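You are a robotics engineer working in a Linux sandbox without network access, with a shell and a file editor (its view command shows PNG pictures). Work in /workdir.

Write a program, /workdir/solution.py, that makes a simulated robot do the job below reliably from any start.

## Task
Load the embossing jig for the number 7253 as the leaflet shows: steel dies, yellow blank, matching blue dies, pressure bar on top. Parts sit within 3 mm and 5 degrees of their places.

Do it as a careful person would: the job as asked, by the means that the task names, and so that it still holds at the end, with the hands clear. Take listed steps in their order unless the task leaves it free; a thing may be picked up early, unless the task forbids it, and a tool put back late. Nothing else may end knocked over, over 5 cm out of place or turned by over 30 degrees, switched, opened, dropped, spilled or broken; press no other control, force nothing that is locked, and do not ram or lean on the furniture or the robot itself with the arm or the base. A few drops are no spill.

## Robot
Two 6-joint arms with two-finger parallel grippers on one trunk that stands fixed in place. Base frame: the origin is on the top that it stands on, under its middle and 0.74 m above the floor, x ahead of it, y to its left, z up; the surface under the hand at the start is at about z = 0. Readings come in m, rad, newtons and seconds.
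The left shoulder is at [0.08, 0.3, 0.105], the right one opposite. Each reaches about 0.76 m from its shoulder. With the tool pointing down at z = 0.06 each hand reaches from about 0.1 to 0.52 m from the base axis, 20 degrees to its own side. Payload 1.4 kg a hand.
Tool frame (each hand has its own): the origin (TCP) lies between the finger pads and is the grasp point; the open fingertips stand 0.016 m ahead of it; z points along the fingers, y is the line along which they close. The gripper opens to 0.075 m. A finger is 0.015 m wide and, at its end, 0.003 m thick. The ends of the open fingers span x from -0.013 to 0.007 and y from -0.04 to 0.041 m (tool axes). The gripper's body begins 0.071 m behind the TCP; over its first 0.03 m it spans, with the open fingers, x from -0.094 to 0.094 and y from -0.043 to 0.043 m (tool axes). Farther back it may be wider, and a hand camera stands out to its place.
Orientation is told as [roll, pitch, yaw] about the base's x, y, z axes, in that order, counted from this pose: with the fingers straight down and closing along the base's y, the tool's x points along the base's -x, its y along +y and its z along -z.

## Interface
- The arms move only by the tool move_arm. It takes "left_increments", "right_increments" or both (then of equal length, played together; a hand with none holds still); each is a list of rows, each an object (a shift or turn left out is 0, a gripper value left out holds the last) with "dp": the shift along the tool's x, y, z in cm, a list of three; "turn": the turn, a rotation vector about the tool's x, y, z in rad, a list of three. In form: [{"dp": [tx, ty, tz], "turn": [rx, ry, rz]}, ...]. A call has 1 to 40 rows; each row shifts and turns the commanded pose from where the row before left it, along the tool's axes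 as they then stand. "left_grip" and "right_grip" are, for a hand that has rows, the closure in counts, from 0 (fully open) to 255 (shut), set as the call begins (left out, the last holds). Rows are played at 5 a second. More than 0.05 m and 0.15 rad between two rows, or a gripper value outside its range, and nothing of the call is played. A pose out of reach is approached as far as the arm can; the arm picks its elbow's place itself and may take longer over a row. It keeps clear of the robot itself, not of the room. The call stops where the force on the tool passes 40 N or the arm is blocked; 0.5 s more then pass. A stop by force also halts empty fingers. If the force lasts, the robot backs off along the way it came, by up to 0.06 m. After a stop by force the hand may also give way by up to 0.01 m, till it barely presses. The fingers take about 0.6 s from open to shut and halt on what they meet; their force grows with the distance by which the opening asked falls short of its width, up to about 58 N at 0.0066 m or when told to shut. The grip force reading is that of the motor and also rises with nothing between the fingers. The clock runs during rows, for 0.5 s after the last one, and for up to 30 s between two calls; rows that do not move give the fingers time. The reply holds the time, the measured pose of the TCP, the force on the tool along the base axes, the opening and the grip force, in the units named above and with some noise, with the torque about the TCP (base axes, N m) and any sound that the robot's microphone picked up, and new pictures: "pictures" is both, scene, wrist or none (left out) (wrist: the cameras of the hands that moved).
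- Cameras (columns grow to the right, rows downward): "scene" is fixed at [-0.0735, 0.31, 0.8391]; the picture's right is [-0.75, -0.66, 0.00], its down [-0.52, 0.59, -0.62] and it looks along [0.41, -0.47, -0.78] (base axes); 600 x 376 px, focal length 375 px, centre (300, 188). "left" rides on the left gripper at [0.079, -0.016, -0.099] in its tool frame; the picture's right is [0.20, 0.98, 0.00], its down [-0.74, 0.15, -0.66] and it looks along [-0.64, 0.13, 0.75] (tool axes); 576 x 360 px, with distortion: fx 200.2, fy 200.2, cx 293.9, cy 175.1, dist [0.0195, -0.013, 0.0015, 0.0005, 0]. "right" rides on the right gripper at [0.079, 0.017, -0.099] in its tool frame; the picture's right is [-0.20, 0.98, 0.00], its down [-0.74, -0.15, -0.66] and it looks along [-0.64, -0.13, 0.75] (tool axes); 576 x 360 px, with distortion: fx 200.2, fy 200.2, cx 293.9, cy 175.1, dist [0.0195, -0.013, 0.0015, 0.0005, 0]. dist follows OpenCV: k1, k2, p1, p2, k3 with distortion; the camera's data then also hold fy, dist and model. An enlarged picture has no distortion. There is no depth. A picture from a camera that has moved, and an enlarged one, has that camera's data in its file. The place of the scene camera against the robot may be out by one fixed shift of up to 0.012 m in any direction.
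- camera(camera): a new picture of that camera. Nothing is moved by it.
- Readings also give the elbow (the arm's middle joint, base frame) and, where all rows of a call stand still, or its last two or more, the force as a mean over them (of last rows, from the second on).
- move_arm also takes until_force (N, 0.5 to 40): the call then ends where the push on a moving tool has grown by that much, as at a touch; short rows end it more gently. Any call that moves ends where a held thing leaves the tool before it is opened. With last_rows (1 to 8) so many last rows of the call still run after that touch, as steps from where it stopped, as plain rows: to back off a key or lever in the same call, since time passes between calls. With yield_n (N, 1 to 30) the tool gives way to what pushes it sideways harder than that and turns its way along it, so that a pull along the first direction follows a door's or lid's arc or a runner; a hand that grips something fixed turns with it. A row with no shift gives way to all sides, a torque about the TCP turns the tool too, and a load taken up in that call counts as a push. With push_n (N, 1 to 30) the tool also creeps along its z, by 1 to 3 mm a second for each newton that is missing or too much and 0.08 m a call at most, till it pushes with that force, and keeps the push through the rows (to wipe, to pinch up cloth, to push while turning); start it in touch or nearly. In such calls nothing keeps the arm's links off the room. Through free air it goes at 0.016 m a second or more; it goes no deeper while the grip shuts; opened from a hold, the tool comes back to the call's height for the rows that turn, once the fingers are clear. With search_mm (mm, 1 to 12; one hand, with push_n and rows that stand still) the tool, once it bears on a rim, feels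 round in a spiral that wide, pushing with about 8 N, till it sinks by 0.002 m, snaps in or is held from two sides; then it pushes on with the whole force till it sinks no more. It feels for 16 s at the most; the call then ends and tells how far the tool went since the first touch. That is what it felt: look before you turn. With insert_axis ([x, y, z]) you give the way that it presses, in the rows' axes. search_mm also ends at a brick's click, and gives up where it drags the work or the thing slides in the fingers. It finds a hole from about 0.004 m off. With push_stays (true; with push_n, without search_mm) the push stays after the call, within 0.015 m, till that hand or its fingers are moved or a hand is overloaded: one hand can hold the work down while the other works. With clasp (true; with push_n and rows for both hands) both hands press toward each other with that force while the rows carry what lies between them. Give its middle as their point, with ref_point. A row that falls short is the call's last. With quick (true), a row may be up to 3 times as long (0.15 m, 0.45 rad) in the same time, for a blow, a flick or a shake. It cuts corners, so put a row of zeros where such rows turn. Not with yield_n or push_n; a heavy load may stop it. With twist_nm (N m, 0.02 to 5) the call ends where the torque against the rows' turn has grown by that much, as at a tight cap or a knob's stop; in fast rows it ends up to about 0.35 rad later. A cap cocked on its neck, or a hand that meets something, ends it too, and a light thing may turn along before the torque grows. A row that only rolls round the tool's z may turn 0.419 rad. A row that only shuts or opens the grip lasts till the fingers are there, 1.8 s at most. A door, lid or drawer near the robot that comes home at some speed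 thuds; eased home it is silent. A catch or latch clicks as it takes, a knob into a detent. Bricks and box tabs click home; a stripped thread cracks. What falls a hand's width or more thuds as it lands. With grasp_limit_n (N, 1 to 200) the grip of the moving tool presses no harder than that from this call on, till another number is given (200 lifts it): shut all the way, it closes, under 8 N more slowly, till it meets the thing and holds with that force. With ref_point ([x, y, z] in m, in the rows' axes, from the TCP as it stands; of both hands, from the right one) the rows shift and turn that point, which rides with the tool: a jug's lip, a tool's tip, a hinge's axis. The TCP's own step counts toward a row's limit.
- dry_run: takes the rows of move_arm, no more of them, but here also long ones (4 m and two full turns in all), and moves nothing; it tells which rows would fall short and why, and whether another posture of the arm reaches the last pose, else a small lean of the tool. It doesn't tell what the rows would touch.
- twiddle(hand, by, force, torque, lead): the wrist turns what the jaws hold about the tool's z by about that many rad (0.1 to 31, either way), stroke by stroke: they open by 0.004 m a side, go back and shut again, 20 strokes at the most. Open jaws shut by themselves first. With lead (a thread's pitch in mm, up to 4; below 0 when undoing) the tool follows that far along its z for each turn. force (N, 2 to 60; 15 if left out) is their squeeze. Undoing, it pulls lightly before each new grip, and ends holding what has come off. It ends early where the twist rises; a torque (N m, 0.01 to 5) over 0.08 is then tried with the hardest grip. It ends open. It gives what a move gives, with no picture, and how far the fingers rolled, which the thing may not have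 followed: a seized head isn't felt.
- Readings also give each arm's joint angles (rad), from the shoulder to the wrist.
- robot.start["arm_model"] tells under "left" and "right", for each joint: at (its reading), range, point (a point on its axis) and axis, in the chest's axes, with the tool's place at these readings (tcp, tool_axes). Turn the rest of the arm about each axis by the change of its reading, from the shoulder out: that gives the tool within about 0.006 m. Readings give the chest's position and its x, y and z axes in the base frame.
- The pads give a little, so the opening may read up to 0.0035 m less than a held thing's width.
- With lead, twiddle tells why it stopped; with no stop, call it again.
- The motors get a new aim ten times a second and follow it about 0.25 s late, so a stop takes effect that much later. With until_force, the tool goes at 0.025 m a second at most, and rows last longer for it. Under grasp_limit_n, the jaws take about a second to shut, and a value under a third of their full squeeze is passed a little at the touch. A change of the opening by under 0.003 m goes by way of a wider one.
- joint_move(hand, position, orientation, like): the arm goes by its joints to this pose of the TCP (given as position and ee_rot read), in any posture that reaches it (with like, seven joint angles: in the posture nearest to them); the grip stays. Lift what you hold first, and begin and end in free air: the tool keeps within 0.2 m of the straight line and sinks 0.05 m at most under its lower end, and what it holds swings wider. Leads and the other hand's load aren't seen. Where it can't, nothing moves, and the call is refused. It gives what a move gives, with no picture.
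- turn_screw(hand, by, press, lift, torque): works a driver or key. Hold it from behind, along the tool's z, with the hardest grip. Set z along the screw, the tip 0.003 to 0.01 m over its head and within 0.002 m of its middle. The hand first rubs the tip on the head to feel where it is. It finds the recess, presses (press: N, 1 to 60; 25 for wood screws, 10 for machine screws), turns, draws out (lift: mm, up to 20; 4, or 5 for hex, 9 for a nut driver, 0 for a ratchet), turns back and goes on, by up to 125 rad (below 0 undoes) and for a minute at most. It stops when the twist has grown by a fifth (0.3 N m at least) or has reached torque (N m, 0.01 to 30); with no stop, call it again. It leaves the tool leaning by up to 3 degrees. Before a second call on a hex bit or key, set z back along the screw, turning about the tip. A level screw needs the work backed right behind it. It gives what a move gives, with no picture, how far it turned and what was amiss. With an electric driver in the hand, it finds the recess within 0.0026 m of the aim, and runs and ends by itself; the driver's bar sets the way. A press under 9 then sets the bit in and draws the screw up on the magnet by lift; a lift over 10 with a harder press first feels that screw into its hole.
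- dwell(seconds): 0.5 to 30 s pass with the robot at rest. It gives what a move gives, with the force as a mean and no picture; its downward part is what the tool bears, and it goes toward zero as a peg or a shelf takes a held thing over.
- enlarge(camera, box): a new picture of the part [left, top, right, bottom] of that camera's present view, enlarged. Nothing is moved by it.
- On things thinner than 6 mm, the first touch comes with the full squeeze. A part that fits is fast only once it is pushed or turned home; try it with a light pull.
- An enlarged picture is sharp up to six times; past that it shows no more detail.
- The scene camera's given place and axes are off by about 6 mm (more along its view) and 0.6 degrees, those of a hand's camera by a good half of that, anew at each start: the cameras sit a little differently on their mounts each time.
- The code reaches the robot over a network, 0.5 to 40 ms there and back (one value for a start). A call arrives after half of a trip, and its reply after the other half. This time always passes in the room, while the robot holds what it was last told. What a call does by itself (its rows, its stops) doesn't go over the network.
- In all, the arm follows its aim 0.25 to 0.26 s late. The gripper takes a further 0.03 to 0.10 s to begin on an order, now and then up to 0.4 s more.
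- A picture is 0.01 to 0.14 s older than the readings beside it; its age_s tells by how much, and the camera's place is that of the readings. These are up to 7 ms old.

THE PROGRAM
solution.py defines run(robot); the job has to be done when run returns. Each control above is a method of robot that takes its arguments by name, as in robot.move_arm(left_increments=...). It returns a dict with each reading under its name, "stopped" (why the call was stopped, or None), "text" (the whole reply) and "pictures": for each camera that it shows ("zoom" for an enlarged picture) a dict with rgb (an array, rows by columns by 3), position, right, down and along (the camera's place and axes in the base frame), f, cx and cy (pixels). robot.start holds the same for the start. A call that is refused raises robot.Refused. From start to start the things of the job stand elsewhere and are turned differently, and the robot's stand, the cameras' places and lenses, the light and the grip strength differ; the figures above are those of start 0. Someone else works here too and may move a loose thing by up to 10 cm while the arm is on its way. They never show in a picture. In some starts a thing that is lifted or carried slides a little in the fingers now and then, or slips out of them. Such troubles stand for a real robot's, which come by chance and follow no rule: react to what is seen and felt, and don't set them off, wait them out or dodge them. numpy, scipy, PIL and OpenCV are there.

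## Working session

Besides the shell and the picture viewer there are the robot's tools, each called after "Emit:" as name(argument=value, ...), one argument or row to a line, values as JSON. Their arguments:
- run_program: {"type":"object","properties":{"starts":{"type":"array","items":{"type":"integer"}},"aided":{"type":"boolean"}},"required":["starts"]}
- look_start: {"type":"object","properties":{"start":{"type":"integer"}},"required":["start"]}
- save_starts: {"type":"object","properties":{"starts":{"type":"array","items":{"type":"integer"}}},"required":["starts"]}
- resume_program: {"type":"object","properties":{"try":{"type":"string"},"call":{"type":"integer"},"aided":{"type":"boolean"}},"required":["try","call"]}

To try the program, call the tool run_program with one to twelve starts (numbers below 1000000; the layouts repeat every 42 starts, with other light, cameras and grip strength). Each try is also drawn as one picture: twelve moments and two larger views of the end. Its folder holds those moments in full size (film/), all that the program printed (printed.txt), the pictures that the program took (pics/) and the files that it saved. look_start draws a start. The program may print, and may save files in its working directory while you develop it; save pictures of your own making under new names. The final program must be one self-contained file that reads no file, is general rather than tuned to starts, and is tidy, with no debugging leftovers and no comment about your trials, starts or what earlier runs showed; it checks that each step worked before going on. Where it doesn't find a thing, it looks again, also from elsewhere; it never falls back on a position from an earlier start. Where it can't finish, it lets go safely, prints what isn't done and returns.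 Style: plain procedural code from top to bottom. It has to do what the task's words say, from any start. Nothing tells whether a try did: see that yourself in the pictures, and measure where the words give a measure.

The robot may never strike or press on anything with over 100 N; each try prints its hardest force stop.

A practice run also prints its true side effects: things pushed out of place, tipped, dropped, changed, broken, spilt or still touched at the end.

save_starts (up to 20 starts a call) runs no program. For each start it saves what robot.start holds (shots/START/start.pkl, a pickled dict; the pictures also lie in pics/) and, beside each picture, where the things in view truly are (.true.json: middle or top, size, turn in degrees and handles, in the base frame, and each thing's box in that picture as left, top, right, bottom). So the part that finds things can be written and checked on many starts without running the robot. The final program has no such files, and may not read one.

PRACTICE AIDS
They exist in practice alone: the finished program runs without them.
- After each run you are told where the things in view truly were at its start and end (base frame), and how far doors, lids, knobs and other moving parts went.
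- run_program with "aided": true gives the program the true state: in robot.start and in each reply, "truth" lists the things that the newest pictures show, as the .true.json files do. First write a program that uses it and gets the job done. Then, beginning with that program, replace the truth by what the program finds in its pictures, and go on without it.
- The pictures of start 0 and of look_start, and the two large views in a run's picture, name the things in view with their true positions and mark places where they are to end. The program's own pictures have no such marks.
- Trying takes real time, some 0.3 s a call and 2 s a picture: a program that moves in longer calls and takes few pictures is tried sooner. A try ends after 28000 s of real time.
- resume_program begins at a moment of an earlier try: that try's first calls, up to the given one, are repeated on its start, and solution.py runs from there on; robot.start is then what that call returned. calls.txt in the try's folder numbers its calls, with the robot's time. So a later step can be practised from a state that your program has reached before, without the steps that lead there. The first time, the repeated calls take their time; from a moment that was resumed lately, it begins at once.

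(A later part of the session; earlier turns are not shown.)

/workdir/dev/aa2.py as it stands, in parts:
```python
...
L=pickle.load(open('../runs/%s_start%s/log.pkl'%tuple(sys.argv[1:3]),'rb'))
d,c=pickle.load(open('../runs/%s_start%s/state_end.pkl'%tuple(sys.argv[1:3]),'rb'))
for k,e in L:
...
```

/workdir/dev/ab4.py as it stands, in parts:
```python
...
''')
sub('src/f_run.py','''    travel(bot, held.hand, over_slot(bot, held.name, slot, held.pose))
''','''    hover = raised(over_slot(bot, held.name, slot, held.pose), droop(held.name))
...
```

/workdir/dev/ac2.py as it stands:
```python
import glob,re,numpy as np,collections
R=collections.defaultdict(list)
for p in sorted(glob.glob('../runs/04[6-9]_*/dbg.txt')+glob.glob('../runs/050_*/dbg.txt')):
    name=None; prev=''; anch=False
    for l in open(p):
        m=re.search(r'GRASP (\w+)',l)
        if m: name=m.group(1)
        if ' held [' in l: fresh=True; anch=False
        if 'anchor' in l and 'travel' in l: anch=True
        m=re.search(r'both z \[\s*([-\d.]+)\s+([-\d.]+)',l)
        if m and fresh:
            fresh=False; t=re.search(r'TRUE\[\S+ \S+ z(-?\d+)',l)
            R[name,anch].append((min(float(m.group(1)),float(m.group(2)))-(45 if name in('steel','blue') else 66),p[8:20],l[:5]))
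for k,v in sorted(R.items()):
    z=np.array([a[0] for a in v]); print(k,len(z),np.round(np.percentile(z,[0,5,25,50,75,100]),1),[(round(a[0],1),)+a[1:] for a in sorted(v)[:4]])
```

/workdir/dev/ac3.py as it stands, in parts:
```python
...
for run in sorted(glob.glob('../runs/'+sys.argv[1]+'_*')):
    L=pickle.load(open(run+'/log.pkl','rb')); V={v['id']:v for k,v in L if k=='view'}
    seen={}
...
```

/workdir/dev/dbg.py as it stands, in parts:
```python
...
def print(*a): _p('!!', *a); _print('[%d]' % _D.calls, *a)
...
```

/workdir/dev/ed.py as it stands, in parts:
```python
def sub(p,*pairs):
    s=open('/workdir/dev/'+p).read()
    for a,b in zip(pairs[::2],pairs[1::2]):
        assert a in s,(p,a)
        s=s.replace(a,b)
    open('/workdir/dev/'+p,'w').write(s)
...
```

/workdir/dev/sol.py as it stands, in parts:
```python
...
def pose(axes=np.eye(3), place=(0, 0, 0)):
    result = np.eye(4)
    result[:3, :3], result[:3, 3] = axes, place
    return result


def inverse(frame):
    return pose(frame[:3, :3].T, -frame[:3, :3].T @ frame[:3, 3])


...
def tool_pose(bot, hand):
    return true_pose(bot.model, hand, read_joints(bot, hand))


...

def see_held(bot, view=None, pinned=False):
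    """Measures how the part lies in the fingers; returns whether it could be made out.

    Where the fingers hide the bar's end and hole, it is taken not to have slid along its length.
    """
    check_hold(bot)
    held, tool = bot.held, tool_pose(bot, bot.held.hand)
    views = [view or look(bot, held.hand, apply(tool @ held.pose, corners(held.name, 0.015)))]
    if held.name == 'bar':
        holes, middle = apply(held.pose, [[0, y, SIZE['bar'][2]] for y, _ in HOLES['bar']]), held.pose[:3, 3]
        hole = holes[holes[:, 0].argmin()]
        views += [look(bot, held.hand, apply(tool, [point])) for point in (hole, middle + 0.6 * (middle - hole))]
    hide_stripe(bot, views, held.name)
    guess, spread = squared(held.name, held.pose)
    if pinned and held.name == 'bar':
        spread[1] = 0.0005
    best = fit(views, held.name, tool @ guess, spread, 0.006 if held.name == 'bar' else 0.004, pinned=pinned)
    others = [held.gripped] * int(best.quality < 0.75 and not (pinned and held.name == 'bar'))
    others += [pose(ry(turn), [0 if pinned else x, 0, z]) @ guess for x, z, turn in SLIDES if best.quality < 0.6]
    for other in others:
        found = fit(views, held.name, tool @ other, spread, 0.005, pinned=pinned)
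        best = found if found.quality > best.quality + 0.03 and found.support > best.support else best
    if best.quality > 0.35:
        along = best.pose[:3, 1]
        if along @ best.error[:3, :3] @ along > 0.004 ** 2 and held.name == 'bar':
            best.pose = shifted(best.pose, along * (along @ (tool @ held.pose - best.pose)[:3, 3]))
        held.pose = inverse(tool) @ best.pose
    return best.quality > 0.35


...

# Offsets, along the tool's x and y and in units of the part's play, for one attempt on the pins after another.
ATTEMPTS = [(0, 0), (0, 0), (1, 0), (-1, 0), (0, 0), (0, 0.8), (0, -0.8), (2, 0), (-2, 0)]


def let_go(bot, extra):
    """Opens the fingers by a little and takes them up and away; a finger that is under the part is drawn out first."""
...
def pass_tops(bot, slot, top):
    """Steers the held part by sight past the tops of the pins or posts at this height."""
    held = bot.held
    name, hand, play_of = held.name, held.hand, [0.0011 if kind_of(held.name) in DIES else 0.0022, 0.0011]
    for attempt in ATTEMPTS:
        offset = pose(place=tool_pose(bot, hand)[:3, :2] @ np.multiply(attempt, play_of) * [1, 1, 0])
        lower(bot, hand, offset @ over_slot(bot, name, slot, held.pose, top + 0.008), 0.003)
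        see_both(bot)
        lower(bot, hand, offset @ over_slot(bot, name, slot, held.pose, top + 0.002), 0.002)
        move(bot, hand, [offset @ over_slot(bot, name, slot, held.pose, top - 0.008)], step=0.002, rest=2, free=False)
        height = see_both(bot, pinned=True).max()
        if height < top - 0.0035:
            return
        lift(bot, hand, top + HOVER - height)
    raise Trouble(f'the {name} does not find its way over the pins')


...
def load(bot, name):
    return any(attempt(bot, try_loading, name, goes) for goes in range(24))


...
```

Emit:
run_program(
  starts=[112,114,111,92,93,96,97,98,101,102,106,107],
  aided=true,
)

```text
start 112: the program ran to its end; ended at 825 s after 739 calls; force stops 0; side effects: none; picture: runs/051_start112/film.png
truly, at the start (base frame, m): embossing jig middle [0.22, -0.086, 0.036], turned 147.0 degrees; plate blank middle [0.53, 0.077, 0.019], turned -93.0 degrees; pressure bar middle [0.543, -0.29, 0.007], turned -88.0 degrees; steel die middle [0.317, 0.227, 0.008], turned 4.0 degrees; steel die middle [0.169, 0.168, 0.008], turned 60.0 degrees; steel die middle [0.162, 0.076, 0.008], turned -83.0 degrees; steel die middle [0.418, -0.007, 0.008], turned -27.0 degrees; nylon die middle [0.2, -0.265, 0.007], turned -84.0 degrees; nylon die middle [0.456, -0.317, 0.007], turned 101.0 degrees; nylon die middle [0.315, -0.329, 0.007], turned 19.0 degrees; nylon die middle [0.447, -0.103, 0.007], turned 12.0 degrees; reflective tape roll middle [0.61, 0.38, 0.013], turned -180.0 degrees; wooden batten middle [0.53, 0.077, 0.009], turned -93.0 degrees; reflective tape roll middle [0.62, 0.5, 0.013], turned -180.0 degrees; reflective tape roll middle [0.71, 0.33, 0.013], turned 180.0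 degrees; embossing leaflet middle [0.674, -0.088, 0.133], turned -90.0 degrees
truly, at the end (base frame, m): embossing jig middle [0.22, -0.086, 0.036], turned 147.0 degrees; plate blank middle [0.22, -0.086, 0.037], turned -33.0 degrees; pressure bar middle [0.22, -0.086, 0.059], turned 147.0 degrees; steel die middle [0.283, -0.127, 0.029], turned 147.0 degrees; steel die middle [0.241, -0.1, 0.029], turned 147.0 degrees; steel die middle [0.199, -0.073, 0.029], turned 147.0 degrees; steel die middle [0.157, -0.046, 0.029], turned 147.0 degrees; nylon die middle [0.283, -0.126, 0.045], turned 147.0 degrees; nylon die middle [0.241, -0.099, 0.045], turned 147.0 degrees; nylon die middle [0.199, -0.072, 0.045], turned 147.0 degrees; nylon die middle [0.157, -0.046, 0.045], turned 147.0 degrees; printing screen middle [0.405, 0.64, 0.01], turned -87.0 degrees
[381] The fingers have not got down beside the blue 7.
[739] The jig is loaded.

start 114: the program ran to its end; ended at 746 s after 650 calls; force stops 0; side effects: none; picture: runs/051_start114/film.png
truly, at the start (base frame, m): embossing jig middle [0.196, -0.115, 0.036], turned 83.0 degrees; plate blank middle [0.517, 0.03, 0.019], turned -89.0 degrees; pressure bar middle [0.437, -0.266, 0.007], turned -76.0 degrees; steel die middle [0.329, 0.073, 0.008], turned -61.0 degrees; steel die middle [0.41, 0.03, 0.008], turned -172.0 degrees; steel die middle [0.451, 0.248, 0.008], turned -97.0 degrees; nylon die middle [0.329, -0.441, 0.007], turned -172.0 degrees; nylon die middle [0.204, -0.36, 0.007], turned -159.0 degrees; nylon die middle [0.327, -0.133, 0.007], turned -6.0 degrees; nylon die middle [0.322, -0.268, 0.007], turned 87.0 degrees; reflective tape roll middle [0.61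, 0.33, 0.013], turned -180.0 degrees; reflective tape roll middle [0.62, 0.45, 0.013], turned -180.0 degrees; wooden batten middle [0.517, 0.03, 0.009], turned -89.0 degrees; printing screen middle [0.405, 0.59, 0.01], turned -87.0 degrees; reflective tape roll middle [0.71, 0.28, 0.013], turned 180.0 degrees; reflective tape roll middle [0.72, 0.4, 0.013], turned -180.0 degrees
truly, at the end (base frame, m): embossing jig middle [0.196, -0.115, 0.036], turned 83.0 degrees; plate blank middle [0.196, -0.114, 0.037], turned -97.0 degrees; pressure bar middle [0.196, -0.115, 0.059], turned 83.0 degrees; steel die middle [0.187, -0.19, 0.029], turned 83.0 degrees; steel die middle [0.193, -0.14, 0.029], turned 83.0 degrees; steel die middle [0.199, -0.09, 0.029], turned 83.0 degrees; steel die middle [0.205, -0.041, 0.029], turned 83.0 degrees; nylon die middle [0.187, -0.189, 0.045], turned 83.0 degrees; nylon die middle [0.193, -0.14, 0.045], turned 83.0 degrees; nylon die middle [0.199, -0.09, 0.045], turned 83.0 degrees; nylon die middle [0.205, -0.04, 0.045], turned 83.0 degrees; printing screen middle [0.405, 0.59, 0.01], turned -87.0 degrees
[650] The jig is loaded.

start 111: the program ran to its end; ended at 802 s after 715 calls; force stops 0; side effects: none; picture: runs/051_start111/film.png
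truly, at the start (base frame, m): embossing jig middle [0.354, 0.247, 0.036], turned -53.0 degrees; plate blank middle [0.537, 0.128, 0.019], turned -140.0 degrees; pressure bar middle [0.302, -0.087, 0.007], turned -150.0 degrees; steel die middle [0.567, 0.329, 0.008], turned 96.0 degrees; steel die middle [0.56, 0.454, 0.008], turned -94.0 degrees; steel die middle [0.483, 0.369, 0.008], turned -163.0 degrees; steel die middle [0.696, 0.326, 0.008], turned 173.0 degrees; nylon die middle [0.175, 0.055, 0.007], turned -136.0 degrees; nylon die middle [0.153, -0.119, 0.007], turned 126.0 degrees; nylon die middle [0.086, -0.07, 0.007], turned 158.0 degrees; nylon die middle [0.264, 0.082, 0.007], turned 48.0 degrees; reflective tape roll middle [0.255, -0.339, 0.013], turned 135.0 degrees; reflective tape roll middle [0.361, -0.375, 0.013], turned 135.0 degrees; reflective tape roll middle [0.449, -0.315, 0.013], turned 135.0 degrees; reflective tape roll middle [0.269, -0.453, 0.013], turned 135.0 degrees; reflective tape roll middle [0.17, -0.41, 0.013], turned 135.0 degrees
truly, at the end (base frame, m): embossing jig middle [0.354, 0.247, 0.036], turned -53.0 degrees; plate blank middle [0.354, 0.246, 0.037], turned 127.0 degrees; pressure bar middle [0.355, 0.247, 0.059], turned 127.0 degrees; steel die middle [0.309, 0.307, 0.029], turned -53.0 degrees; steel die middle [0.339, 0.266, 0.029], turned -53.0 degrees; steel die middle [0.369, 0.227, 0.029], turned -53.0 degrees; steel die middle [0.4, 0.187, 0.029], turned -52.0 degrees; nylon die middle [0.309, 0.307, 0.045], turned -52.0 degrees; nylon die middle [0.339, 0.267, 0.045], turned -53.0 degrees; nylon die middle [0.37, 0.227, 0.045], turned -53.0 degrees; nylon die middle [0.4, 0.187, 0.045], turned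 -53.0 degrees; reflective tape roll middle [0.17, -0.41, 0.013], turned 135.0 degrees; reflective tape roll middle [0.269, -0.453, 0.013], turned 135.0 degrees; reflective tape roll middle [0.255, -0.339, 0.013], turned 135.0 degrees; reflective tape roll middle [0.361, -0.375, 0.013], turned 135.0 degrees; reflective tape roll middle [0.449, -0.315, 0.013], turned 135.0 degrees
[95] The left arm was stopped: stopped in row 8 (left hand): the held thing left the tool; the commanded pose is now the measured one.
[96] The steel 7 has slipped out of the fingers.
[715] The jig is loaded.

start 92: the program ran to its end; ended at 883 s after 719 calls; force stops 0; side effects: none; picture: runs/051_start92/film.png
truly, at the start (base frame, m): embossing jig middle [0.345, -0.13, 0.036], turned -90.0 degrees; plate blank middle [0.469, 0.04, 0.019], turned -77.0 degrees; pressure bar middle [0.265, -0.529, 0.007], turned 26.0 degrees; steel die middle [0.494, 0.26, 0.008], turned -67.0 degrees; steel die middle [0.149, 0.044, 0.008], turned 83.0 degrees; steel die middle [0.314, 0.127, 0.008], turned 125.0 degrees; steel die middle [0.484, -0.09, 0.008], turned -104.0 degrees; nylon die middle [0.4, -0.325, 0.007], turned -118.0 degrees; nylon die middle [0.239, -0.408, 0.007], turned 96.0 degrees; nylon die middle [0.219, -0.197, 0.007], turned 87.0 degrees; nylon die middle [0.453, -0.416, 0.007], turned 147.0 degrees; reflective tape roll middle [0.61, 0.33, 0.013], turned -180.0 degrees; wooden batten middle [0.469, 0.04, 0.009], turned -77.0 degrees; reflective tape roll middle [0.62, 0.45, 0.013], turned -180.0 degrees; printing screen middle [0.405, 0.59, 0.01], turned -87.0 degrees; embossing leaflet middle [0.64, -0.077, 0.133], turned -89.0 degrees
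truly, at the end (base frame, m): embossing jig middle [0.345, -0.13, 0.036], turned -90.0 degrees; plate blank middle [0.345, -0.131, 0.037], turned -90.0 degrees; pressure bar middle [0.345, -0.13, 0.059], turned -90.0 degrees; steel die middle [0.345, -0.055, 0.029], turned -90.0 degrees; steel die middle [0.345, -0.105, 0.029], turned -90.0 degrees; steel die middle [0.345, -0.155, 0.029], turned -90.0 degrees; steel die middle [0.345, -0.205, 0.029], turned -90.0 degrees; nylon die middle [0.345, -0.055, 0.045], turned -90.0 degrees; nylon die middle [0.345, -0.105, 0.045], turned -90.0 degrees; nylon die middle [0.345, -0.155, 0.045], turned -90.0 degrees; nylon die middle [0.345, -0.205, 0.045], turned -90.0 degrees; printing screen middle [0.405, 0.59, 0.01], turned -87.0 degrees
[661] The bar has slipped out of the fingers.
[719] The jig is loaded.

start 93: the program ran to its end; ended at 758 s after 644 calls; force stops 0; side effects: none; picture: runs/051_start93/film.png
truly, at the start (base frame, m): embossing jig middle [0.345, -0.03, 0.036], turned -90.0 degrees; plate blank middle [0.494, 0.117, 0.019], turned -96.0 degrees; pressure bar middle [0.479, -0.361, 0.007], turned -77.0 degrees; steel die middle [0.325, 0.209, 0.008], turned 27.0 degrees; steel die middle [0.318, 0.291, 0.008], turned -103.0 degrees; steel die middle [0.455, 0.298, 0.008], turned 61.0 degrees; steel die middle [0.158, 0.039, 0.008], turned -91.0 degrees; nylon die middle [0.225, -0.043, 0.007], turned 70.0 degrees; nylon die middle [0.367, -0.325, 0.007], turned 138.0 degrees; nylon die middle [0.244, -0.272, 0.007], turned -127.0 degrees; wooden batten middle [0.494, 0.117, 0.009], turned -96.0 degrees; reflective tape roll middle [0.61, 0.43, 0.013], turned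 -180.0 degrees; reflective tape roll middle [0.62, -0.46, 0.013], turned 180.0 degrees; reflective tape roll middle [0.71, 0.38, 0.013], turned 180.0 degrees; reflective tape roll middle [0.62, 0.55, 0.013], turned -180.0 degrees; reflective tape roll middle [0.72, -0.41, 0.013], turned 180.0 degrees
truly, at the end (base frame, m): embossing jig middle [0.345, -0.03, 0.036], turned -90.0 degrees; plate blank middle [0.344, -0.03, 0.037], turned -90.0 degrees; pressure bar middle [0.345, -0.03, 0.059], turned 90.0 degrees; steel die middle [0.345, 0.045, 0.029], turned -90.0 degrees; steel die middle [0.345, -0.005, 0.029], turned -90.0 degrees; steel die middle [0.345, -0.055, 0.029], turned -90.0 degrees; nylon die middle [0.345, 0.045, 0.045], turned -90.0 degrees; nylon die middle [0.345, -0.005, 0.045], turned -90.0 degrees; nylon die middle [0.345, -0.055, 0.045], turned -90.0 degrees; nylon die middle [0.345, -0.105, 0.045], turned -90.0 degrees; printing screen middle [0.405, 0.69, 0.01], turned -87.0 degrees
[644] The jig is loaded.

start 96: the program ran to its end; ended at 780 s after 667 calls; force stops 0; side effects: none; picture: runs/051_start96/film.png
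truly, at the start (base frame, m): embossing jig middle [0.345, -0.03, 0.036], turned -90.0 degrees; plate blank middle [0.494, 0.077, 0.019], turned -90.0 degrees; pressure bar middle [0.481, -0.385, 0.007], turned 126.0 degrees; steel die middle [0.406, 0.2, 0.008], turned 104.0 degrees; steel die middle [0.432, 0.347, 0.008], turned -95.0 degrees; steel die middle [0.187, 0.097, 0.008], turned 128.0 degrees; steel die middle [0.213, 0.252, 0.008], turned -52.0 degrees; nylon die middle [0.344, -0.258, 0.007], turned -81.0 degrees; nylon die middle [0.269, -0.341, 0.007], turned -107.0 degrees; nylon die middle [0.474, -0.101, 0.007], turned 17.0 degrees; nylon die middle [0.229, -0.127, 0.007], turned 135.0 degrees; wooden batten middle [0.494, 0.077, 0.009], turned -90.0 degrees; reflective tape roll middle [0.61, 0.43, 0.013], turned -180.0 degrees; reflective tape roll middle [0.62, -0.46, 0.013], turned 180.0 degrees; reflective tape roll middle [0.71, 0.38, 0.013], turned 180.0 degrees; reflective tape roll middle [0.62, 0.55, 0.013], turned -180.0 degrees
truly, at the end (base frame, m): embossing jig middle [0.345, -0.03, 0.036], turned -90.0 degrees; plate blank middle [0.344, -0.031, 0.037], turned -90.0 degrees; pressure bar middle [0.345, -0.03, 0.059], turned -90.0 degrees; steel die middle [0.345, 0.045, 0.029], turned -90.0 degrees; steel die middle [0.345, -0.005, 0.029], turned -90.0 degrees; steel die middle [0.345, -0.055, 0.029], turned -90.0 degrees; nylon die middle [0.345, 0.045, 0.045], turned -90.0 degrees; nylon die middle [0.345, -0.005, 0.045], turned -90.0 degrees; nylon die middle [0.345, -0.055, 0.045], turned -90.0 degrees; nylon die middle [0.345, -0.105, 0.045], turned -90.0 degrees; printing screen middle [0.405, 0.69, 0.01], turned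 -87.0 degrees
[667] The jig is loaded.

start 97: the program ran to its end; ended at 953 s after 955 calls; force stops 0; side effects: none; picture: runs/051_start97/film.png
truly, at the start (base frame, m): embossing jig middle [0.345, -0.03, 0.036], turned -90.0 degrees; plate blank middle [0.47, 0.178, 0.019], turned -73.0 degrees; pressure bar middle [0.508, -0.186, 0.007], turned 102.0 degrees; steel die middle [0.385, 0.372, 0.008], turned -74.0 degrees; steel die middle [0.23, 0.312, 0.008], turned -103.0 degrees; steel die middle [0.187, -0.034, 0.008], turned 82.0 degrees; steel die middle [0.262, 0.23, 0.008], turned 101.0 degrees; nylon die middle [0.223, -0.206, 0.007], turned -110.0 degrees; nylon die middle [0.532, -0.35, 0.007], turned 97.0 degrees; nylon die middle [0.438, -0.143, 0.007], turned 4.0 degrees; nylon die middle [0.354, -0.317, 0.007], turned -82.0 degrees; wooden batten middle [0.47, 0.178, 0.009], turned -73.0 degrees; reflective tape roll middle [0.61, 0.43, 0.013], turned -180.0 degrees; reflective tape roll middle [0.62, -0.46, 0.013], turned 180.0 degrees; reflective tape roll middle [0.71, 0.38, 0.013], turned 180.0 degrees; reflective tape roll middle [0.62, 0.55, 0.013], turned -180.0 degrees
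truly, at the end (base frame, m): embossing jig middle [0.345, -0.03, 0.036], turned -90.0 degrees; plate blank middle [0.345, -0.031, 0.037], turned -90.0 degrees; pressure bar middle [0.345, -0.03, 0.059], turned 90.0 degrees; steel die middle [0.345, 0.045, 0.029], turned -90.0 degrees; steel die middle [0.345, -0.005, 0.029], turned -90.0 degrees; steel die middle [0.345, -0.055, 0.029], turned -90.0 degrees; steel die middle [0.345, -0.105, 0.029], turned -90.0 degrees; nylon die middle [0.345, 0.045, 0.045], turned -90.0 degrees; nylon die middle [0.345, -0.005, 0.045], turned -90.0 degrees; nylon die middle [0.345, -0.055, 0.045], turned -90.0 degrees; nylon die middle [0.345, -0.105, 0.045], turned -90.0 degrees; printing screen middle [0.405, 0.69, 0.01], turned -87.0 degrees
[320] The blank does not lie as expected.
[338] The left arm was stopped: stopped in row 8 (left hand): the held thing left the tool; the commanded pose is now the measured one.
[339] The blank has slipped out of the fingers.
[814] The bar does not find its way over the pins.
[955] The jig is loaded.

start 98: the program ran to its end; ended at 818 s after 712 calls; force stops 0; side effects: none; picture: runs/051_start98/film.png
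truly, at the start (base frame, m): embossing jig middle [0.345, -0.03, 0.036], turned -90.0 degrees; plate blank middle [0.443, 0.146, 0.019], turned -86.0 degrees; pressure bar middle [0.499, -0.139, 0.007], turned -76.0 degrees; steel die middle [0.394, 0.319, 0.008], turned 121.0 degrees; steel die middle [0.185, 0.385, 0.008], turned -151.0 degrees; steel die middle [0.273, 0.195, 0.008], turned -166.0 degrees; steel die middle [0.215, 0.015, 0.008], turned 124.0 degrees; nylon die middle [0.465, -0.323, 0.007], turned -67.0 degrees; nylon die middle [0.327, -0.259, 0.007], turned -118.0 degrees; nylon die middle [0.272, -0.446, 0.007], turned 178.0 degrees; nylon die middle [0.155, -0.063, 0.007], turned -73.0 degrees; reflective tape roll middle [0.61, 0.43, 0.013], turned -180.0 degrees; reflective tape roll middle [0.62, -0.46, 0.013], turned 180.0 degrees; reflective tape roll middle [0.71, 0.38, 0.013], turned 180.0 degrees; reflective tape roll middle [0.62, 0.55, 0.013], turned -180.0 degrees; reflective tape roll middle [0.72, -0.41, 0.013], turned 180.0 degrees
truly, at the end (base frame, m): embossing jig middle [0.345, -0.03, 0.036], turned -90.0 degrees; plate blank middle [0.345, -0.03, 0.037], turned -90.0 degrees; pressure bar middle [0.345, -0.03, 0.059], turned -90.0 degrees; steel die middle [0.345, 0.045, 0.029], turned -90.0 degrees; steel die middle [0.345, -0.005, 0.029], turned -90.0 degrees; steel die middle [0.345, -0.055, 0.029], turned -90.0 degrees; steel die middle [0.345, -0.105, 0.029], turned -90.0 degrees; nylon die middle [0.345, 0.045, 0.045], turned -90.0 degrees; nylon die middle [0.345, -0.005, 0.045], turned -90.0 degrees; nylon die middle [0.345, -0.055, 0.045], turned -90.0 degrees; nylon die middle [0.345, -0.105, 0.045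], turned -90.0 degrees; printing screen middle [0.405, 0.69, 0.01], turned -87.0 degrees
[211] The left arm was stopped: stopped in row 13 (left hand): the held thing left the tool; the commanded pose is now the measured one.
[212] The steel 2 has slipped out of the fingers.
[335] The fingers have not got down beside the steel 3.
[617] The blue 3 does not lie where it was seen.
[712] The jig is loaded.

start 101: the program ran to its end; ended at 772 s after 673 calls; force stops 0; side effects: none; picture: runs/051_start101/film.png
truly, at the start (base frame, m): embossing jig middle [0.339, 0.276, 0.036], turned 118.0 degrees; plate blank middle [0.601, 0.192, 0.019], turned -115.0 degrees; pressure bar middle [0.328, -0.123, 0.007], turned -147.0 degrees; steel die middle [0.519, 0.382, 0.008], turned 135.0 degrees; steel die middle [0.437, 0.458, 0.008], turned 126.0 degrees; steel die middle [0.528, 0.304, 0.008], turned -57.0 degrees; steel die middle [0.64, 0.381, 0.008], turned 14.0 degrees; nylon die middle [0.221, 0.135, 0.007], turned 100.0 degrees; nylon die middle [0.207, -0.07, 0.007], turned 142.0 degrees; nylon die middle [0.266, 0.062, 0.007], turned -66.0 degrees; nylon die middle [0.076, 0.121, 0.007], turned -135.0 degrees; reflective tape roll middle [0.255, -0.339, 0.013], turned 135.0 degrees; reflective tape roll middle [0.361, -0.375, 0.013], turned 135.0 degrees; reflective tape roll middle [0.449, -0.315, 0.013], turned 135.0 degrees; reflective tape roll middle [0.269, -0.453, 0.013], turned 135.0 degrees; reflective tape roll middle [0.17, -0.41, 0.013], turned 135.0 degrees
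truly, at the end (base frame, m): embossing jig middle [0.339, 0.276, 0.036], turned 118.0 degrees; plate blank middle [0.34, 0.275, 0.037], turned 118.0 degrees; pressure bar middle [0.34, 0.276, 0.059], turned -62.0 degrees; steel die middle [0.374, 0.209, 0.029], turned 118.0 degrees; steel die middle [0.351, 0.253, 0.029], turned 117.0 degrees; steel die middle [0.328, 0.298, 0.029], turned 118.0 degrees; steel die middle [0.305, 0.342, 0.029], turned 118.0 degrees; nylon die middle [0.374, 0.21, 0.045], turned 118.0 degrees; nylon die middle [0.351, 0.254, 0.045], turned 118.0 degrees; nylon die middle [0.328, 0.298, 0.045], turned 118.0 degrees; nylon die middle [0.305, 0.342, 0.045], turned 118.0 degrees; reflective tape roll middle [0.17, -0.41, 0.013], turned 135.0 degrees; reflective tape roll middle [0.269, -0.453, 0.013], turned 135.0 degrees; reflective tape roll middle [0.255, -0.339, 0.013], turned 135.0 degrees; reflective tape roll middle [0.361, -0.375, 0.013], turned 135.0 degrees; reflective tape roll middle [0.449, -0.315, 0.013], turned 135.0 degrees
[464] The blue 5 does not lie where it was seen.
[673] The jig is loaded.

start 102: the program ran to its end; ended at 830 s after 680 calls; force stops 0; side effects: none; picture: runs/051_start102/film.png
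truly, at the start (base frame, m): embossing jig middle [0.328, -0.047, 0.036], turned -90.0 degrees; plate blank middle [0.486, 0.093, 0.019], turned -95.0 degrees; pressure bar middle [0.482, -0.249, 0.007], turned -93.0 degrees; steel die middle [0.383, 0.225, 0.008], turned -8.0 degrees; steel die middle [0.319, 0.386, 0.008], turned -91.0 degrees; steel die middle [0.2, 0.062, 0.008], turned 105.0 degrees; steel die middle [0.383, 0.145, 0.008], turned -85.0 degrees; nylon die middle [0.194, -0.176, 0.007], turned 49.0 degrees; nylon die middle [0.191, -0.056, 0.007], turned -154.0 degrees; nylon die middle [0.31, -0.268, 0.007], turned -97.0 degrees; nylon die middle [0.209, -0.393, 0.007], turned 95.0 degrees; wooden batten middle [0.486, 0.093, 0.009], turned -95.0 degrees; reflective tape roll middle [0.61, 0.43, 0.013], turned -180.0 degrees; reflective tape roll middle [0.62, -0.46, 0.013], turned 180.0 degrees; reflective tape roll middle [0.71, 0.38, 0.013], turned 180.0 degrees; reflective tape roll middle [0.62, 0.55, 0.013], turned -180.0 degrees
truly, at the end (base frame, m): embossing jig middle [0.328, -0.047, 0.036], turned -90.0 degrees; plate blank middle [0.329, -0.048, 0.037], turned -90.0 degrees; pressure bar middle [0.328, -0.047, 0.059], turned -90.0 degrees; steel die middle [0.329, 0.028, 0.029], turned -90.0 degrees; steel die middle [0.328, -0.022, 0.029], turned -90.0 degrees; steel die middle [0.328, -0.072, 0.029], turned -90.0 degrees; steel die middle [0.328, -0.122, 0.029], turned -90.0 degrees; nylon die middle [0.328, 0.028, 0.045], turned -90.0 degrees; nylon die middle [0.328, -0.022, 0.045], turned -90.0 degrees; nylon die middle [0.328, -0.072, 0.045], turned -90.0 degrees; nylon die middle [0.328, -0.122, 0.045], turned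 -90.0 degrees; printing screen middle [0.405, 0.69, 0.01], turned -87.0 degrees
[251] The left arm was stopped: stopped in row 8 (left hand): the held thing left the tool; the commanded pose is now the measured one.
[252] The steel 3 has slipped out of the fingers.
[268] The steel 3 does not lie where it was seen.
[680] The jig is loaded.

start 106: the program ran to its end; ended at 927 s after 757 calls; force stops 0; side effects: none; picture: runs/051_start106/film.png
truly, at the start (base frame, m): embossing jig middle [0.345, -0.03, 0.036], turned -90.0 degrees; plate blank middle [0.475, 0.155, 0.019], turned -113.0 degrees; pressure bar middle [0.47, -0.178, 0.007], turned -105.0 degrees; steel die middle [0.16, 0.033, 0.008], turned 46.0 degrees; steel die middle [0.439, 0.357, 0.008], turned -159.0 degrees; steel die middle [0.165, 0.195, 0.008], turned -152.0 degrees; steel die middle [0.31, 0.268, 0.008], turned 50.0 degrees; nylon die middle [0.203, -0.062, 0.007], turned -119.0 degrees; nylon die middle [0.409, -0.419, 0.007], turned 76.0 degrees; nylon die middle [0.191, -0.318, 0.007], turned -165.0 degrees; nylon die middle [0.351, -0.293, 0.007], turned 123.0 degrees; wooden batten middle [0.475, 0.155, 0.009], turned -113.0 degrees; reflective tape roll middle [0.61, 0.43, 0.013], turned -180.0 degrees; reflective tape roll middle [0.62, -0.46, 0.013], turned 180.0 degrees; reflective tape roll middle [0.71, 0.38, 0.013], turned 180.0 degrees; reflective tape roll middle [0.62, 0.55, 0.013], turned -180.0 degrees
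truly, at the end (base frame, m): embossing jig middle [0.345, -0.03, 0.036], turned -90.0 degrees; plate blank middle [0.345, -0.03, 0.037], turned 89.0 degrees; pressure bar middle [0.345, -0.03, 0.059], turned -90.0 degrees; steel die middle [0.345, 0.045, 0.029], turned -90.0 degrees; steel die middle [0.345, -0.005, 0.029], turned -90.0 degrees; steel die middle [0.345, -0.055, 0.029], turned -90.0 degrees; steel die middle [0.345, -0.105, 0.029], turned -90.0 degrees; nylon die middle [0.345, 0.045, 0.045], turned -90.0 degrees; nylon die middle [0.345, -0.005, 0.045], turned -90.0 degrees; nylon die middle [0.345, -0.055, 0.045], turned -90.0 degrees; nylon die middle [0.345, -0.105, 0.045], turned -90.0 degrees; printing screen middle [0.405, 0.69, 0.01], turned -87.0 degrees
[292] The steel 3 has slipped out of the fingers.
[587] The right arm was stopped: stopped in row 8 (right hand): the held thing left the tool; the commanded pose is now the measured one.
[588] The blue 5 has slipped out of the fingers.
[757] The jig is loaded.

start 107: the program ran to its end; ended at 749 s after 666 calls; force stops 0; side effects: none; picture: runs/051_start107/film.png
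truly, at the start (base frame, m): embossing jig middle [0.26, -0.004, 0.036], turned 32.0 degrees; plate blank middle [0.473, 0.13, 0.019], turned -85.0 degrees; pressure bar middle [0.449, -0.251, 0.007], turned -91.0 degrees; steel die middle [0.314, 0.182, 0.008], turned -99.0 degrees; steel die middle [0.458, 0.299, 0.008], turned -156.0 degrees; steel die middle [0.244, 0.343, 0.008], turned -82.0 degrees; steel die middle [0.282, 0.264, 0.008], turned 33.0 degrees; nylon die middle [0.269, -0.228, 0.007], turned -7.0 degrees; nylon die middle [0.202, -0.191, 0.007], turned -166.0 degrees; nylon die middle [0.548, -0.289, 0.007], turned -26.0 degrees; nylon die middle [0.364, -0.222, 0.007], turned -153.0 degrees; wooden batten middle [0.473, 0.13, 0.009], turned -85.0 degrees; reflective tape roll middle [0.61, 0.43, 0.013], turned -180.0 degrees; reflective tape roll middle [0.62, -0.46, 0.013], turned 180.0 degrees; reflective tape roll middle [0.71, 0.38, 0.013], turned 180.0 degrees; reflective tape roll middle [0.62, 0.55, 0.013], turned -180.0 degrees
truly, at the end (base frame, m): embossing jig middle [0.26, -0.004, 0.036], turned 32.0 degrees; plate blank middle [0.261, -0.004, 0.037], turned 32.0 degrees; pressure bar middle [0.259, -0.004, 0.059], turned -148.0 degrees; steel die middle [0.196, -0.043, 0.029], turned 32.0 degrees; steel die middle [0.239, -0.017, 0.029], turned 32.0 degrees; steel die middle [0.281, 0.009, 0.029], turned 32.0 degrees; steel die middle [0.324, 0.035, 0.029], turned 32.0 degrees; nylon die middle [0.196, -0.043, 0.045], turned 32.0 degrees; nylon die middle [0.238, -0.017, 0.045], turned 32.0 degrees; nylon die middle [0.281, 0.009, 0.045], turned 31.0 degrees; nylon die middle [0.324, 0.035, 0.045], turned 32.0 degrees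; printing screen middle [0.405, 0.69, 0.01], turned -87.0 degrees
[666] The jig is loaded.
```

```bash
cd /workdir/dev; cp -r src src_v13; awk '/LOAD bar/,/SEATED bar/' ../runs/051_start97/dbg.txt | grep -v "anchor\|MOVE" | cut -c1-160
```

```text
[659  800] === LOAD bar call 659
[660  801] GRASP bar right cost 0.4 span 18 z-axis [  0.   17.4 -98.5] at [ 503.9 -189.3    0. ] r[0. 0.] y12.9
[662  805]  sight [ 507.6 -191.7   -6.9] r[0. 0.] y11.9 TRUE[508 -186 z0 y102 t0] tool [-15.2 -97.6 101.5] q0.74
[664  807]  sight [ 510.3 -190.9   -3.2] r[-0.  0.] y12.2 TRUE[508 -186 z0 y102 t0] tool [-2.6 -1.3 49.8] q1.00
[668  810]  sight [ 510.5 -191.5   -1.9] r[-0.  0.] y12.3 TRUE[508 -186 z0 y102 t0] tool [-1.2  1.  32. ] q0.98
[672  813]  sight [ 510.6 -193.    -2.4] r[-0.  0.] y12.2 TRUE[508 -186 z0 y102 t0] tool [ 0.3  2.  23.1] q1.00
[674  814]  sight [ 510.7 -193.3   -2.5] r[-0.  0.] y12.1 TRUE[508 -186 z0 y102 t0] tool [ 0.8  2.2 19.4] q0.97
[679  820]  held [ 1.5 -0.2 19.3] n [-19.  -0. -98.] True w17.7
[684  829]  both z [76.8 79.6] rel [-5.7 -2.4 31.2] r[-0.7  1.7] y0.4 q 0.92 0.92 Fz -4 in [ 1.5 -0.2 19.3] TRUE[340 -32 z82 y91 t2]
[689  834]  both z [76.5 73.8] rel [-1.7 -5.2 28.1] r[0.7 0.6] y0.3 q 0.94 0.87 Fz -3 in [ 6.2 -0.  17.5] TRUE[344 -30 z79 y90 t1]
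[698  845]  both z [68.3 64.9] rel [ 1.4  0.7 19.6] r[ 0.8 -0.7] y-0.1 q 0.90 1.00 Fz 0 in [ 6.2 -0.  17.6] TRUE[347 -24 z71 y90 t0]
[705  852]  both z [75.9 76.2] rel [ 0.7  0.3 29.1] r[-0.1 -0.1] y-0.1 q 0.93 0.85 Fz -3 in [ 6.   0.1 17.3] TRUE[346 -25 z77 y90 t1]
[714  864]  both z [68.3 64.8] rel [ 0.6  0.9 19.5] r[ 0.9 -1. ] y0.2 q 0.89 1.00 Fz 2 in [ 6.1 -0.1 17.7] TRUE[346 -24 z71 y90 t1]
[719  869]  both z [74.7 72. ] rel [-0.5  0.  26.4] r[ 0.7 -0.7] y0.2 q 0.91 0.87 Fz -6 in [ 5.9 -0.1 17.8] TRUE[345 -25 z78 y90 t0]
[727  879]  both z [68.1 64.8] rel [-0.1 -0.1 19.5] r[ 0.8 -0.5] y0.3 q 0.90 1.00 Fz 3 in [ 5.9 -0.1 17.8] TRUE[345 -25 z71 y90 t0]
[734  886]  both z [71.4 74. ] rel [ 3.   2.1 25.7] r[-0.7 -0.1] y-0.7 q 0.90 0.89 Fz -4 in [ 6.  -0.3 18.9] TRUE[348 -23 z77 y90 t1]
[740  896]  both z [68.2 64.7] rel [ 0.7  2.3 19.5] r[ 0.9 -0.8] y0.3 q 0.91 0.99 Fz 0 in [ 5.9 -0.1 17.8] TRUE[346 -23 z71 y90 t0]
[747  904]  both z [75.2 75. ] rel [-0.6  1.9 28.1] r[0.  0.1] y0.1 q 0.92 0.89 Fz -5 in [ 5.4 -0.1 18. ] TRUE[345 -24 z77 y90 t1]
[755  917]  both z [68.1 64.8] rel [ 0.3  1.  19.4] r[ 0.8 -0.3] y0.3 q 0.89 0.99 Fz 3 in [ 5.4 -0.1 18. ] TRUE[345 -25 z71 y90 t0]
[762  925]  both z [71.6 74. ] rel [-0.6 -0.9 25.8] r[-0.6  0.2] y-0.3 q 0.92 0.90 Fz -3 in [ 5.5 -0.3 18.8] TRUE[345 -27 z77 y90 t1]
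[768  933]  both z [68.  64.9] rel [-0.5 -0.5 19.4] r[ 0.8 -0.6] y-0.1 q 0.89 0.96 Fz 1 in [ 5.4 -0.1 18. ] TRUE[345 -26 z71 y90 t0]
[775  940]  both z [74.1 76.3] rel [ 1.5  0.9 28.2] r[-0.5 -0.1] y-0.4 q 0.93 0.87 Fz -3 in [ 5.4 -0.1 17.9] TRUE[347 -25 z78 y90 t1]
[782  949]  both z [68.  65.8] rel [ 0.7  0.4 19.9] r[ 0.5 -0.6] y0.2 q 0.90 0.97 Fz 0 in [ 5.3  0.  17.4] TRUE[346 -26 z71 y90 t0]
[789  956]  both z [78.4 76.6] rel [ 0.4 -5.8 30.5] r[0.4 0. ] y0.0 q 0.91 0.84 Fz -5 in [ 6.6  0.1 17.1] TRUE[346 -30 z81 y90 t1]
[799  969]  both z [68.5 64.6] rel [ 2.5 -5.2 19.5] r[ 1.  -0.9] y-0.2 q 0.90 0.99 Fz 3 in [ 6.7 -0.1 17.6] TRUE[348 -30 z71 y90 t0]
[806  976]  both z [72.6 73.7] rel [-1.2  5.9 26.2] r[-0.3  0.4] y0.0 q 0.94 0.88 Fz -6 in [ 5.3 -0.1 18. ] TRUE[344 -20 z75 y90 t1]
[813  989]  both z [68.  65.7] rel [-0.8  6.3 19.9] r[ 0.6 -0.7] y0.2 q 0.89 0.94 Fz -0 in [ 5.2  0.  17.5] TRUE[344 -20 z71 y90 t0]
[814  992] !! The bar does not find its way over the pins.
[817  994]  held [ 5.5 -0.3 18.8] n [-18.  -0. -98.] True w17.7
[823 1001]  both z [84.7 88.8] rel [-2.2 -1.4 39.8] r[-1.   0.6] y-0.0 q 0.93 0.90 Fz -4 in [ 5.5 -0.3 18.9] TRUE[343 -27 z90 y90 t1]
[829 1006]  both z [67.2 70.2] rel [-0.9 -1.  21.7] r[-0.7  0.9] y0.2 q 0.88 0.87 Fz -4 in [ 5.5 -0.1 19.2] TRUE[344 -27 z72 y90 t1]
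[835 1014]  both z [67.8 64.9] rel [-0.1 -0.3 19.4] r[ 0.7 -0.2] y0.4 q 0.89 1.00 Fz 0 in [ 5.5 -0.1 18.9] TRUE[345 -26 z71 y90 t0]
[842 1020]  both z [74.9 76.5] rel [ 0.3 -0.3 28.7] r[-0.4  0.1] y-0.5 q 0.92 0.91 Fz -4 in [ 5.7 -0.3 19.8] TRUE[345 -26 z80 y90 t1]
[850 1030]  both z [67.8 65.8] rel [ 0.1  0.6 19.8] r[ 0.5 -0.8] y0.4 q 0.89 0.96 Fz -0 in [ 5.4  0.  18.4] TRUE[345 -26 z71 y90 t0]
[858 1037]  both z [74.3 74.2] rel [-0.9 -2.5 27.3] r[0.  0.1] y0.1 q 0.91 0.85 Fz -4 in [ 6.8  0.1 18. ] TRUE[345 -27 z77 y90 t1]
[867 1048]  both z [68.4 65.3] rel [ 1.5 -1.8 19.8] r[ 0.7 -0.2] y-0.0 q 0.90 0.96 Fz 2 in [ 6.8  0.  18.1] TRUE[347 -27 z71 y90 t0]
[874 1055]  both z [68.6 73.5] rel [-0.   1.7 24.1] r[-1.2  0.5] y-0.3 q 0.89 0.87 Fz -5 in [ 7.  -0.1 18.8] TRUE[345 -23 z73 y90 t1]
[880 1064]  both z [68.6 65.7] rel [ 1.3  3.4 20.2] r[ 0.7 -0.9] y0.3 q 0.90 0.96 Fz 0 in [ 6.8  0.1 17.9] TRUE[346 -21 z71 y90 t0]
[887 1072]  both z [76.7 75.4] rel [-1.2  1.9 29. ] r[ 0.3 -0.2] y0.4 q 0.94 0.90 Fz -6 in [ 6.1 -0.1 18.7] TRUE[344 -24 z79 y90 t1]
[897 1082]  both z [68.1 65.8] rel [ 0.2  1.  20. ] r[ 0.6 -0.6] y0.1 q 0.90 0.97 Fz 3 in [ 6.   0.1 18.2] TRUE[345 -24 z71 y90 t0]
[904 1088]  both z [74.7 73. ] rel [-0.2  0.6 26.8] r[ 0.4 -0.1] y-0.0 q 0.92 0.88 Fz -4 in [ 6.  -0.1 18.8] TRUE[345 -25 z77 y90 t1]
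[912 1098]  both z [68.1 65.7] rel [ 0.   0.8 19.9] r[ 0.6 -0.5] y-0.1 q 0.90 0.96 Fz 5 in [ 5.9  0.  18.3] TRUE[345 -25 z71 y90 t0]
[918 1104]  both z [75.6 74. ] rel [ 0.6 -0.2 27.8] r[ 0.4 -0. ] y-0.0 q 0.95 0.86 Fz -5 in [ 6.8  0.1 18.1] TRUE[346 -25 z78 y90 t1]
[927 1113]  both z [68.5 64.6] rel [ 2.1  0.2 19.5] r[ 0.9 -0.8] y-0.1 q 0.89 0.98 Fz 2 in [ 6.9 -0.1 18.5] TRUE[347 -25 z71 y90 t0]
[934 1119]  both z [72.7 76.3] rel [ 0.2 -3.  27.5] r[-0.9  0. ] y-0.1 q 0.94 0.89 Fz -3 in [ 7.  -0.3 19.5] TRUE[345 -28 z78 y90 t1]
[940 1124]  both z [61.2 59.1] rel [ 0.1 -5.7 13.1] r[ 0.5 -0.1] y0.1 q 0.89 1.00 Fz -5 in [ 6.9 -0.1 18.6] TRUE[345 -30 z64 y90 t1]
[948 1141]  both z [41.2 48.4] rel [ 0.4 -5.  -2.2] r[-1.8 -0.1] y-0.8 q 0.87 0.88 Fz 2 in [ 7.4 -0.8 21.2] TRUE[345 -30 z52 y90 t0]
[953 1148] SEATED bar [-0.1  0.2  0.6] r[0.5 0.1] y-0.3 q1.00 jig [349.  -31.1   6. ] r[-0.6  0.2] y-89.8 TRUE[345 -30 z0 y-90 t0]
```

```bash
cd /workdir/dev; for d in ../runs/049_* ../runs/05[01]_*; do echo -n "$(basename $d | sed 's/_start/:/')=$(awk '/LOAD bar/,/SEATED bar/' $d/dbg.txt | grep -c ' both') "; done; echo; sed -i 's/04\[6-9\]_\*/051_*/; s/+glob.glob(.\.\.\/runs\/050_\*\/dbg.txt.)//' ac2.py; python3 ac2.py | cut -c1-70
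```

```text
049:100=10 049:104=10 049:109=8 049:110=6 049:63=4 049:70=10 049:84=4 049:88=4 049:91=8 049:94=10 049:95=6 049:99=4 050:111=4 050:112=0 050:113=10 050:114=0 050:115=4 050:70=10 050:85=4 050:86=6 050:87=4 050:89=6 050:90=6 050:99=4 051:101=4 051:102=4 051:106=4 051:107=6 051:111=6 051:112=18 051:114=8 051:92=4 051:93=4 051:96=4 051:97=37 051:98=4 
('bar', False) 1 [10.8 10.8 10.8 10.8 10.8 10.8] [(10.8, '051_start97/
('bar', True) 12 [ 5.3  5.5 12.5 15.  16.  18.7] [(5.3, '051_start98/'
('blank', False) 10 [ 3.9  4.2 11.3 14.8 16.7 22. ] [(3.9, '051_start9
('blank', True) 2 [ 9.6 10.  11.8 14.  16.2 18.4] [(9.6, '051_start102
('blue', False) 48 [12.5 13.7 16.2 17.5 19.6 22.5] [(12.5, '051_start1
('steel', False) 43 [15.  17.2 21.8 25.2 27.2 31.1] [(15.0, '051_start
('steel', True) 5 [11.5 13.  19.  20.1 21.4 22.1] [(11.5, '051_start97
```

```bash
cd /workdir/dev; cat > ac4.py <<'E'
from ld import *
import glob,re
out=[]
for run in sorted(glob.glob('../runs/04[89]_*')+glob.glob('../runs/05[01]_*')):
    txt=open(run+'/dbg.txt').read()
    if 'SEATED bar' not in txt: continue
    seg=txt[txt.rindex('GRASP bar'):]
    B=re.findall(r'\[\s*(\d+) +\d+\]  both z \[(.*?)\] rel \[(.*?)\].*? in \[(.*?)\]',seg); H=re.findall(r' held \[(.*?)\] n \[(.*?)\]',seg)
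    if len(B)<4: continue
    B=[(int(c),*[np.array(x.split(),float) for x in b]) for c,*b in B]
    L=pickle.load(open(run+'/log.pkl','rb')); V={v['id']:v for k,v in L if k=='view'}
    d,c=pickle.load(open(run+'/state_end.pkl','rb'))
    f=[f for k,f in L if k=='fit' and f['by']=='see_held'][-1]; v=V[f['views'][0]]; held=inverse(v['tool'])@f['pose']
    s=np.sign(held[0,1]); err=s*B[-1][2][1]; true_x=B[-1][3][0]-err
    h0=float(H[0][0].split()[0]); rest=[b[1] for b in B[2:-2:2] if b[1].min()>62.5]
    rest=np.mean(rest,0) if rest else None
    out.append((h0-true_x,B[1][3][0]-true_x))
    print(run[8:].replace('_start',':'),'n',len(B)//2-1,'pitch',H[0][1].split()[0],'err pick %.1f first %.1f second %.1f last %.1f'%(h0-true_x,B[0][3][0]-true_x,B[1][3][0]-true_x,err), '' if rest is None else 'far-near %.1f mean %.1f'%(s*(rest[1]-rest[0]),rest.mean()-66))
print(np.mean(out,0),np.std(out,0))
E
python3 ac4.py
```

```text
048:103 n 1 pitch -17. err pick -0.3 first -0.2 second -0.3 last -0.3 
048:105 n 8 pitch -17. err pick 4.3 first 4.6 second 4.6 last 4.9 far-near 1.4 mean 1.6
048:65 n 2 pitch -17. err pick 1.8 first 2.2 second 2.2 last 2.2 far-near 3.1 mean 1.5
048:66 n 1 pitch -15. err pick 0.4 first -0.5 second -0.6 last -0.7 
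048:67 n 2 pitch -18. err pick -0.4 first -0.3 second 0.1 last -0.5 far-near -0.1 mean 0.2
048:69 n 1 pitch -18. err pick -1.3 first 0.0 second 0.3 last 0.3 
048:70 n 4 pitch -18. err pick -1.2 first -4.5 second -4.0 last -2.0 far-near -1.9 mean -0.4
048:71 n 2 pitch -18. err pick 0.5 first 3.9 second 4.0 last -0.2 far-near 2.2 mean 0.3
048:72 n 1 pitch -18. err pick -0.3 first -0.5 second -0.5 last -0.5 
048:73 n 1 pitch -18. err pick 1.0 first 0.7 second 1.1 last 0.9 
049:100 n 4 pitch -46. err pick -1.2 first -1.2 second -1.2 last -1.3 far-near 0.5 mean 0.4
049:104 n 4 pitch -18. err pick -2.4 first -2.4 second -2.3 last -2.4 far-near -0.7 mean -0.3
049:109 n 3 pitch -16. err pick 3.3 first 3.2 second 3.3 last 3.5 far-near 1.3 mean -0.1
049:110 n 2 pitch -47. err pick -1.4 first -1.6 second -1.6 last -1.5 far-near 0.9 mean 0.5
049:63 n 1 pitch -18. err pick -0.6 first -0.7 second -0.7 last -0.6 
049:70 n 4 pitch -17. err pick -0.5 first -3.5 second -4.4 last -4.3 far-near -2.2 mean -0.7
049:84 n 1 pitch -17. err pick 0.2 first -0.7 second -1.0 last -1.1 
049:88 n 1 pitch -17. err pick -0.7 first -0.4 second -0.7 last -0.6 
049:91 n 3 pitch -16. err pick 0.5 first 0.7 second 0.9 last 1.3 far-near 1.3 mean -0.3
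049:94 n 4 pitch -14. err pick -0.3 first -2.2 second -2.1 last -1.5 far-near 1.4 mean -1.8
049:95 n 2 pitch -17. err pick 0.7 first -1.2 second -1.1 last -0.7 
049:99 n 1 pitch -18. err pick -0.7 first -0.7 second -0.7 last -0.7 
050:111 n 1 pitch -19. err pick 0.5 first -0.9 second -0.9 last -1.0 
050:113 n 4 pitch -18. err pick -7.5 first -0.8 second -0.7 last -1.5 far-near 0.9 mean -0.5
050:115 n 1 pitch -34. err pick 1.8 first 2.0 second 1.8 last 1.8 
050:70 n 4 pitch -17. err pick 0.0 first -3.8 second -4.6 last -4.3 far-near -2.6 mean -0.6
050:85 n 1 pitch -17. err pick 0.4 first 0.5 second 0.5 last 0.3 
050:86 n 2 pitch -18. err pick -1.3 first -0.8 second -1.3 last -1.0 far-near -0.7 mean -0.7
050:87 n 1 pitch -18. err pick -1.6 first -1.6 second -1.6 last -1.6 
050:89 n 2 pitch -17. err pick 1.7 first 0.6 second 0.8 last 0.3 far-near 1.0 mean -0.3
050:90 n 2 pitch -16. err pick -6.1 first -0.8 second -1.0 last -1.5 far-near 1.7 mean -0.3
050:99 n 1 pitch -17. err pick -1.7 first -1.7 second -1.7 last -1.6 
051:101 n 1 pitch -16. err pick -1.0 first -0.9 second -0.1 last -0.2 
051:102 n 1 pitch -18. err pick -0.2 first 0.2 second -0.1 last -0.2 
051:106 n 1 pitch -18. err pick -0.1 first -1.0 second -1.1 last -1.0 
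051:107 n 2 pitch -18. err pick -0.2 first -0.2 second 0.0 last -0.0 
051:111 n 2 pitch -18. err pick 0.1 first -0.6 second -1.0 last -0.9 
051:112 n 8 pitch 20. err pick -3.5 first -3.5 second -3.6 last 4.1 far-near 3.5 mean -0.6
051:114 n 3 pitch -16. err pick -12.6 first 2.8 second 4.1 last 0.4 far-near 1.8 mean 0.9
051:92 n 1 pitch -17. err pick 2.3 first 1.3 second 0.3 last 0.3 
051:93 n 1 pitch -15. err pick -2.2 first -1.3 second -0.8 last -0.7 
051:96 n 1 pitch -16. err pick 0.3 first 0.3 second 0.3 last 0.3 
051:97 n 17 pitch -19. err pick -0.9 first -0.9 second 3.8 last 5.0 far-near 1.2 mean 3.9
051:98 n 1 pitch -17. err pick 0.9 first 0.1 second 0.3 last 0.2 
[-0.7 -0.3] [2.7 2.1]
```

```bash
cd /workdir/dev; python3 - <<'E'
from ed import sub
sub('src/f_run.py','''# Offsets, along the tool's x and y and in units of the part's play, for one attempt on the pins after another.
ATTEMPTS = [(0, 0), (0, 0), (1, 0), (-1, 0), (0, 0), (0, 0.8), (0, -0.8), (2, 0), (-2, 0)]
''','''# Offsets, along the tool's x and y and in units of the part's play, for one attempt on the pins after another.
# The bar's place is least sure along its length.
ATTEMPTS = [(0, 0), (0, 0), (1, 0), (-1, 0), (0, 0), (0, 0.8), (0, -0.8), (2, 0), (-2, 0)]
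BAR_ATTEMPTS = [(x, 0) for x in (0, 0, 1, -1, 2, -2, 0.5, -0.5, 1.5, -1.5, 2.7, -2.7)] + [(0, 1), (0, -1)]
''','''    for attempt in ATTEMPTS:
        offset = pose(place=tool_pose(bot, hand)[:3, :2] @ np.multiply(attempt, play_of) * [1, 1, 0])
''','''    for steps in BAR_ATTEMPTS if name == 'bar' else ATTEMPTS:
        offset = pose(place=tool_pose(bot, hand)[:3, :2] @ np.multiply(steps, play_of) * [1, 1, 0])
''','''        if height < top - 0.0035:
            return
''','''        if height < top - 0.0035:
            along = (inverse(bot.things['jig'] @ slot) @ tool_pose(bot, hand) @ held.pose)[1, 3]
            held.pose = held.pose @ pose(place=[0, -along * (name == 'bar'), 0])
            return
''')
E
./build.sh dbg.py opt.py; python3 lint.py; awk 'length>120' sol.py; python3 -c "import ast;ast.parse(open('/workdir/solution.py').read())"
```

```text
unused global run
```

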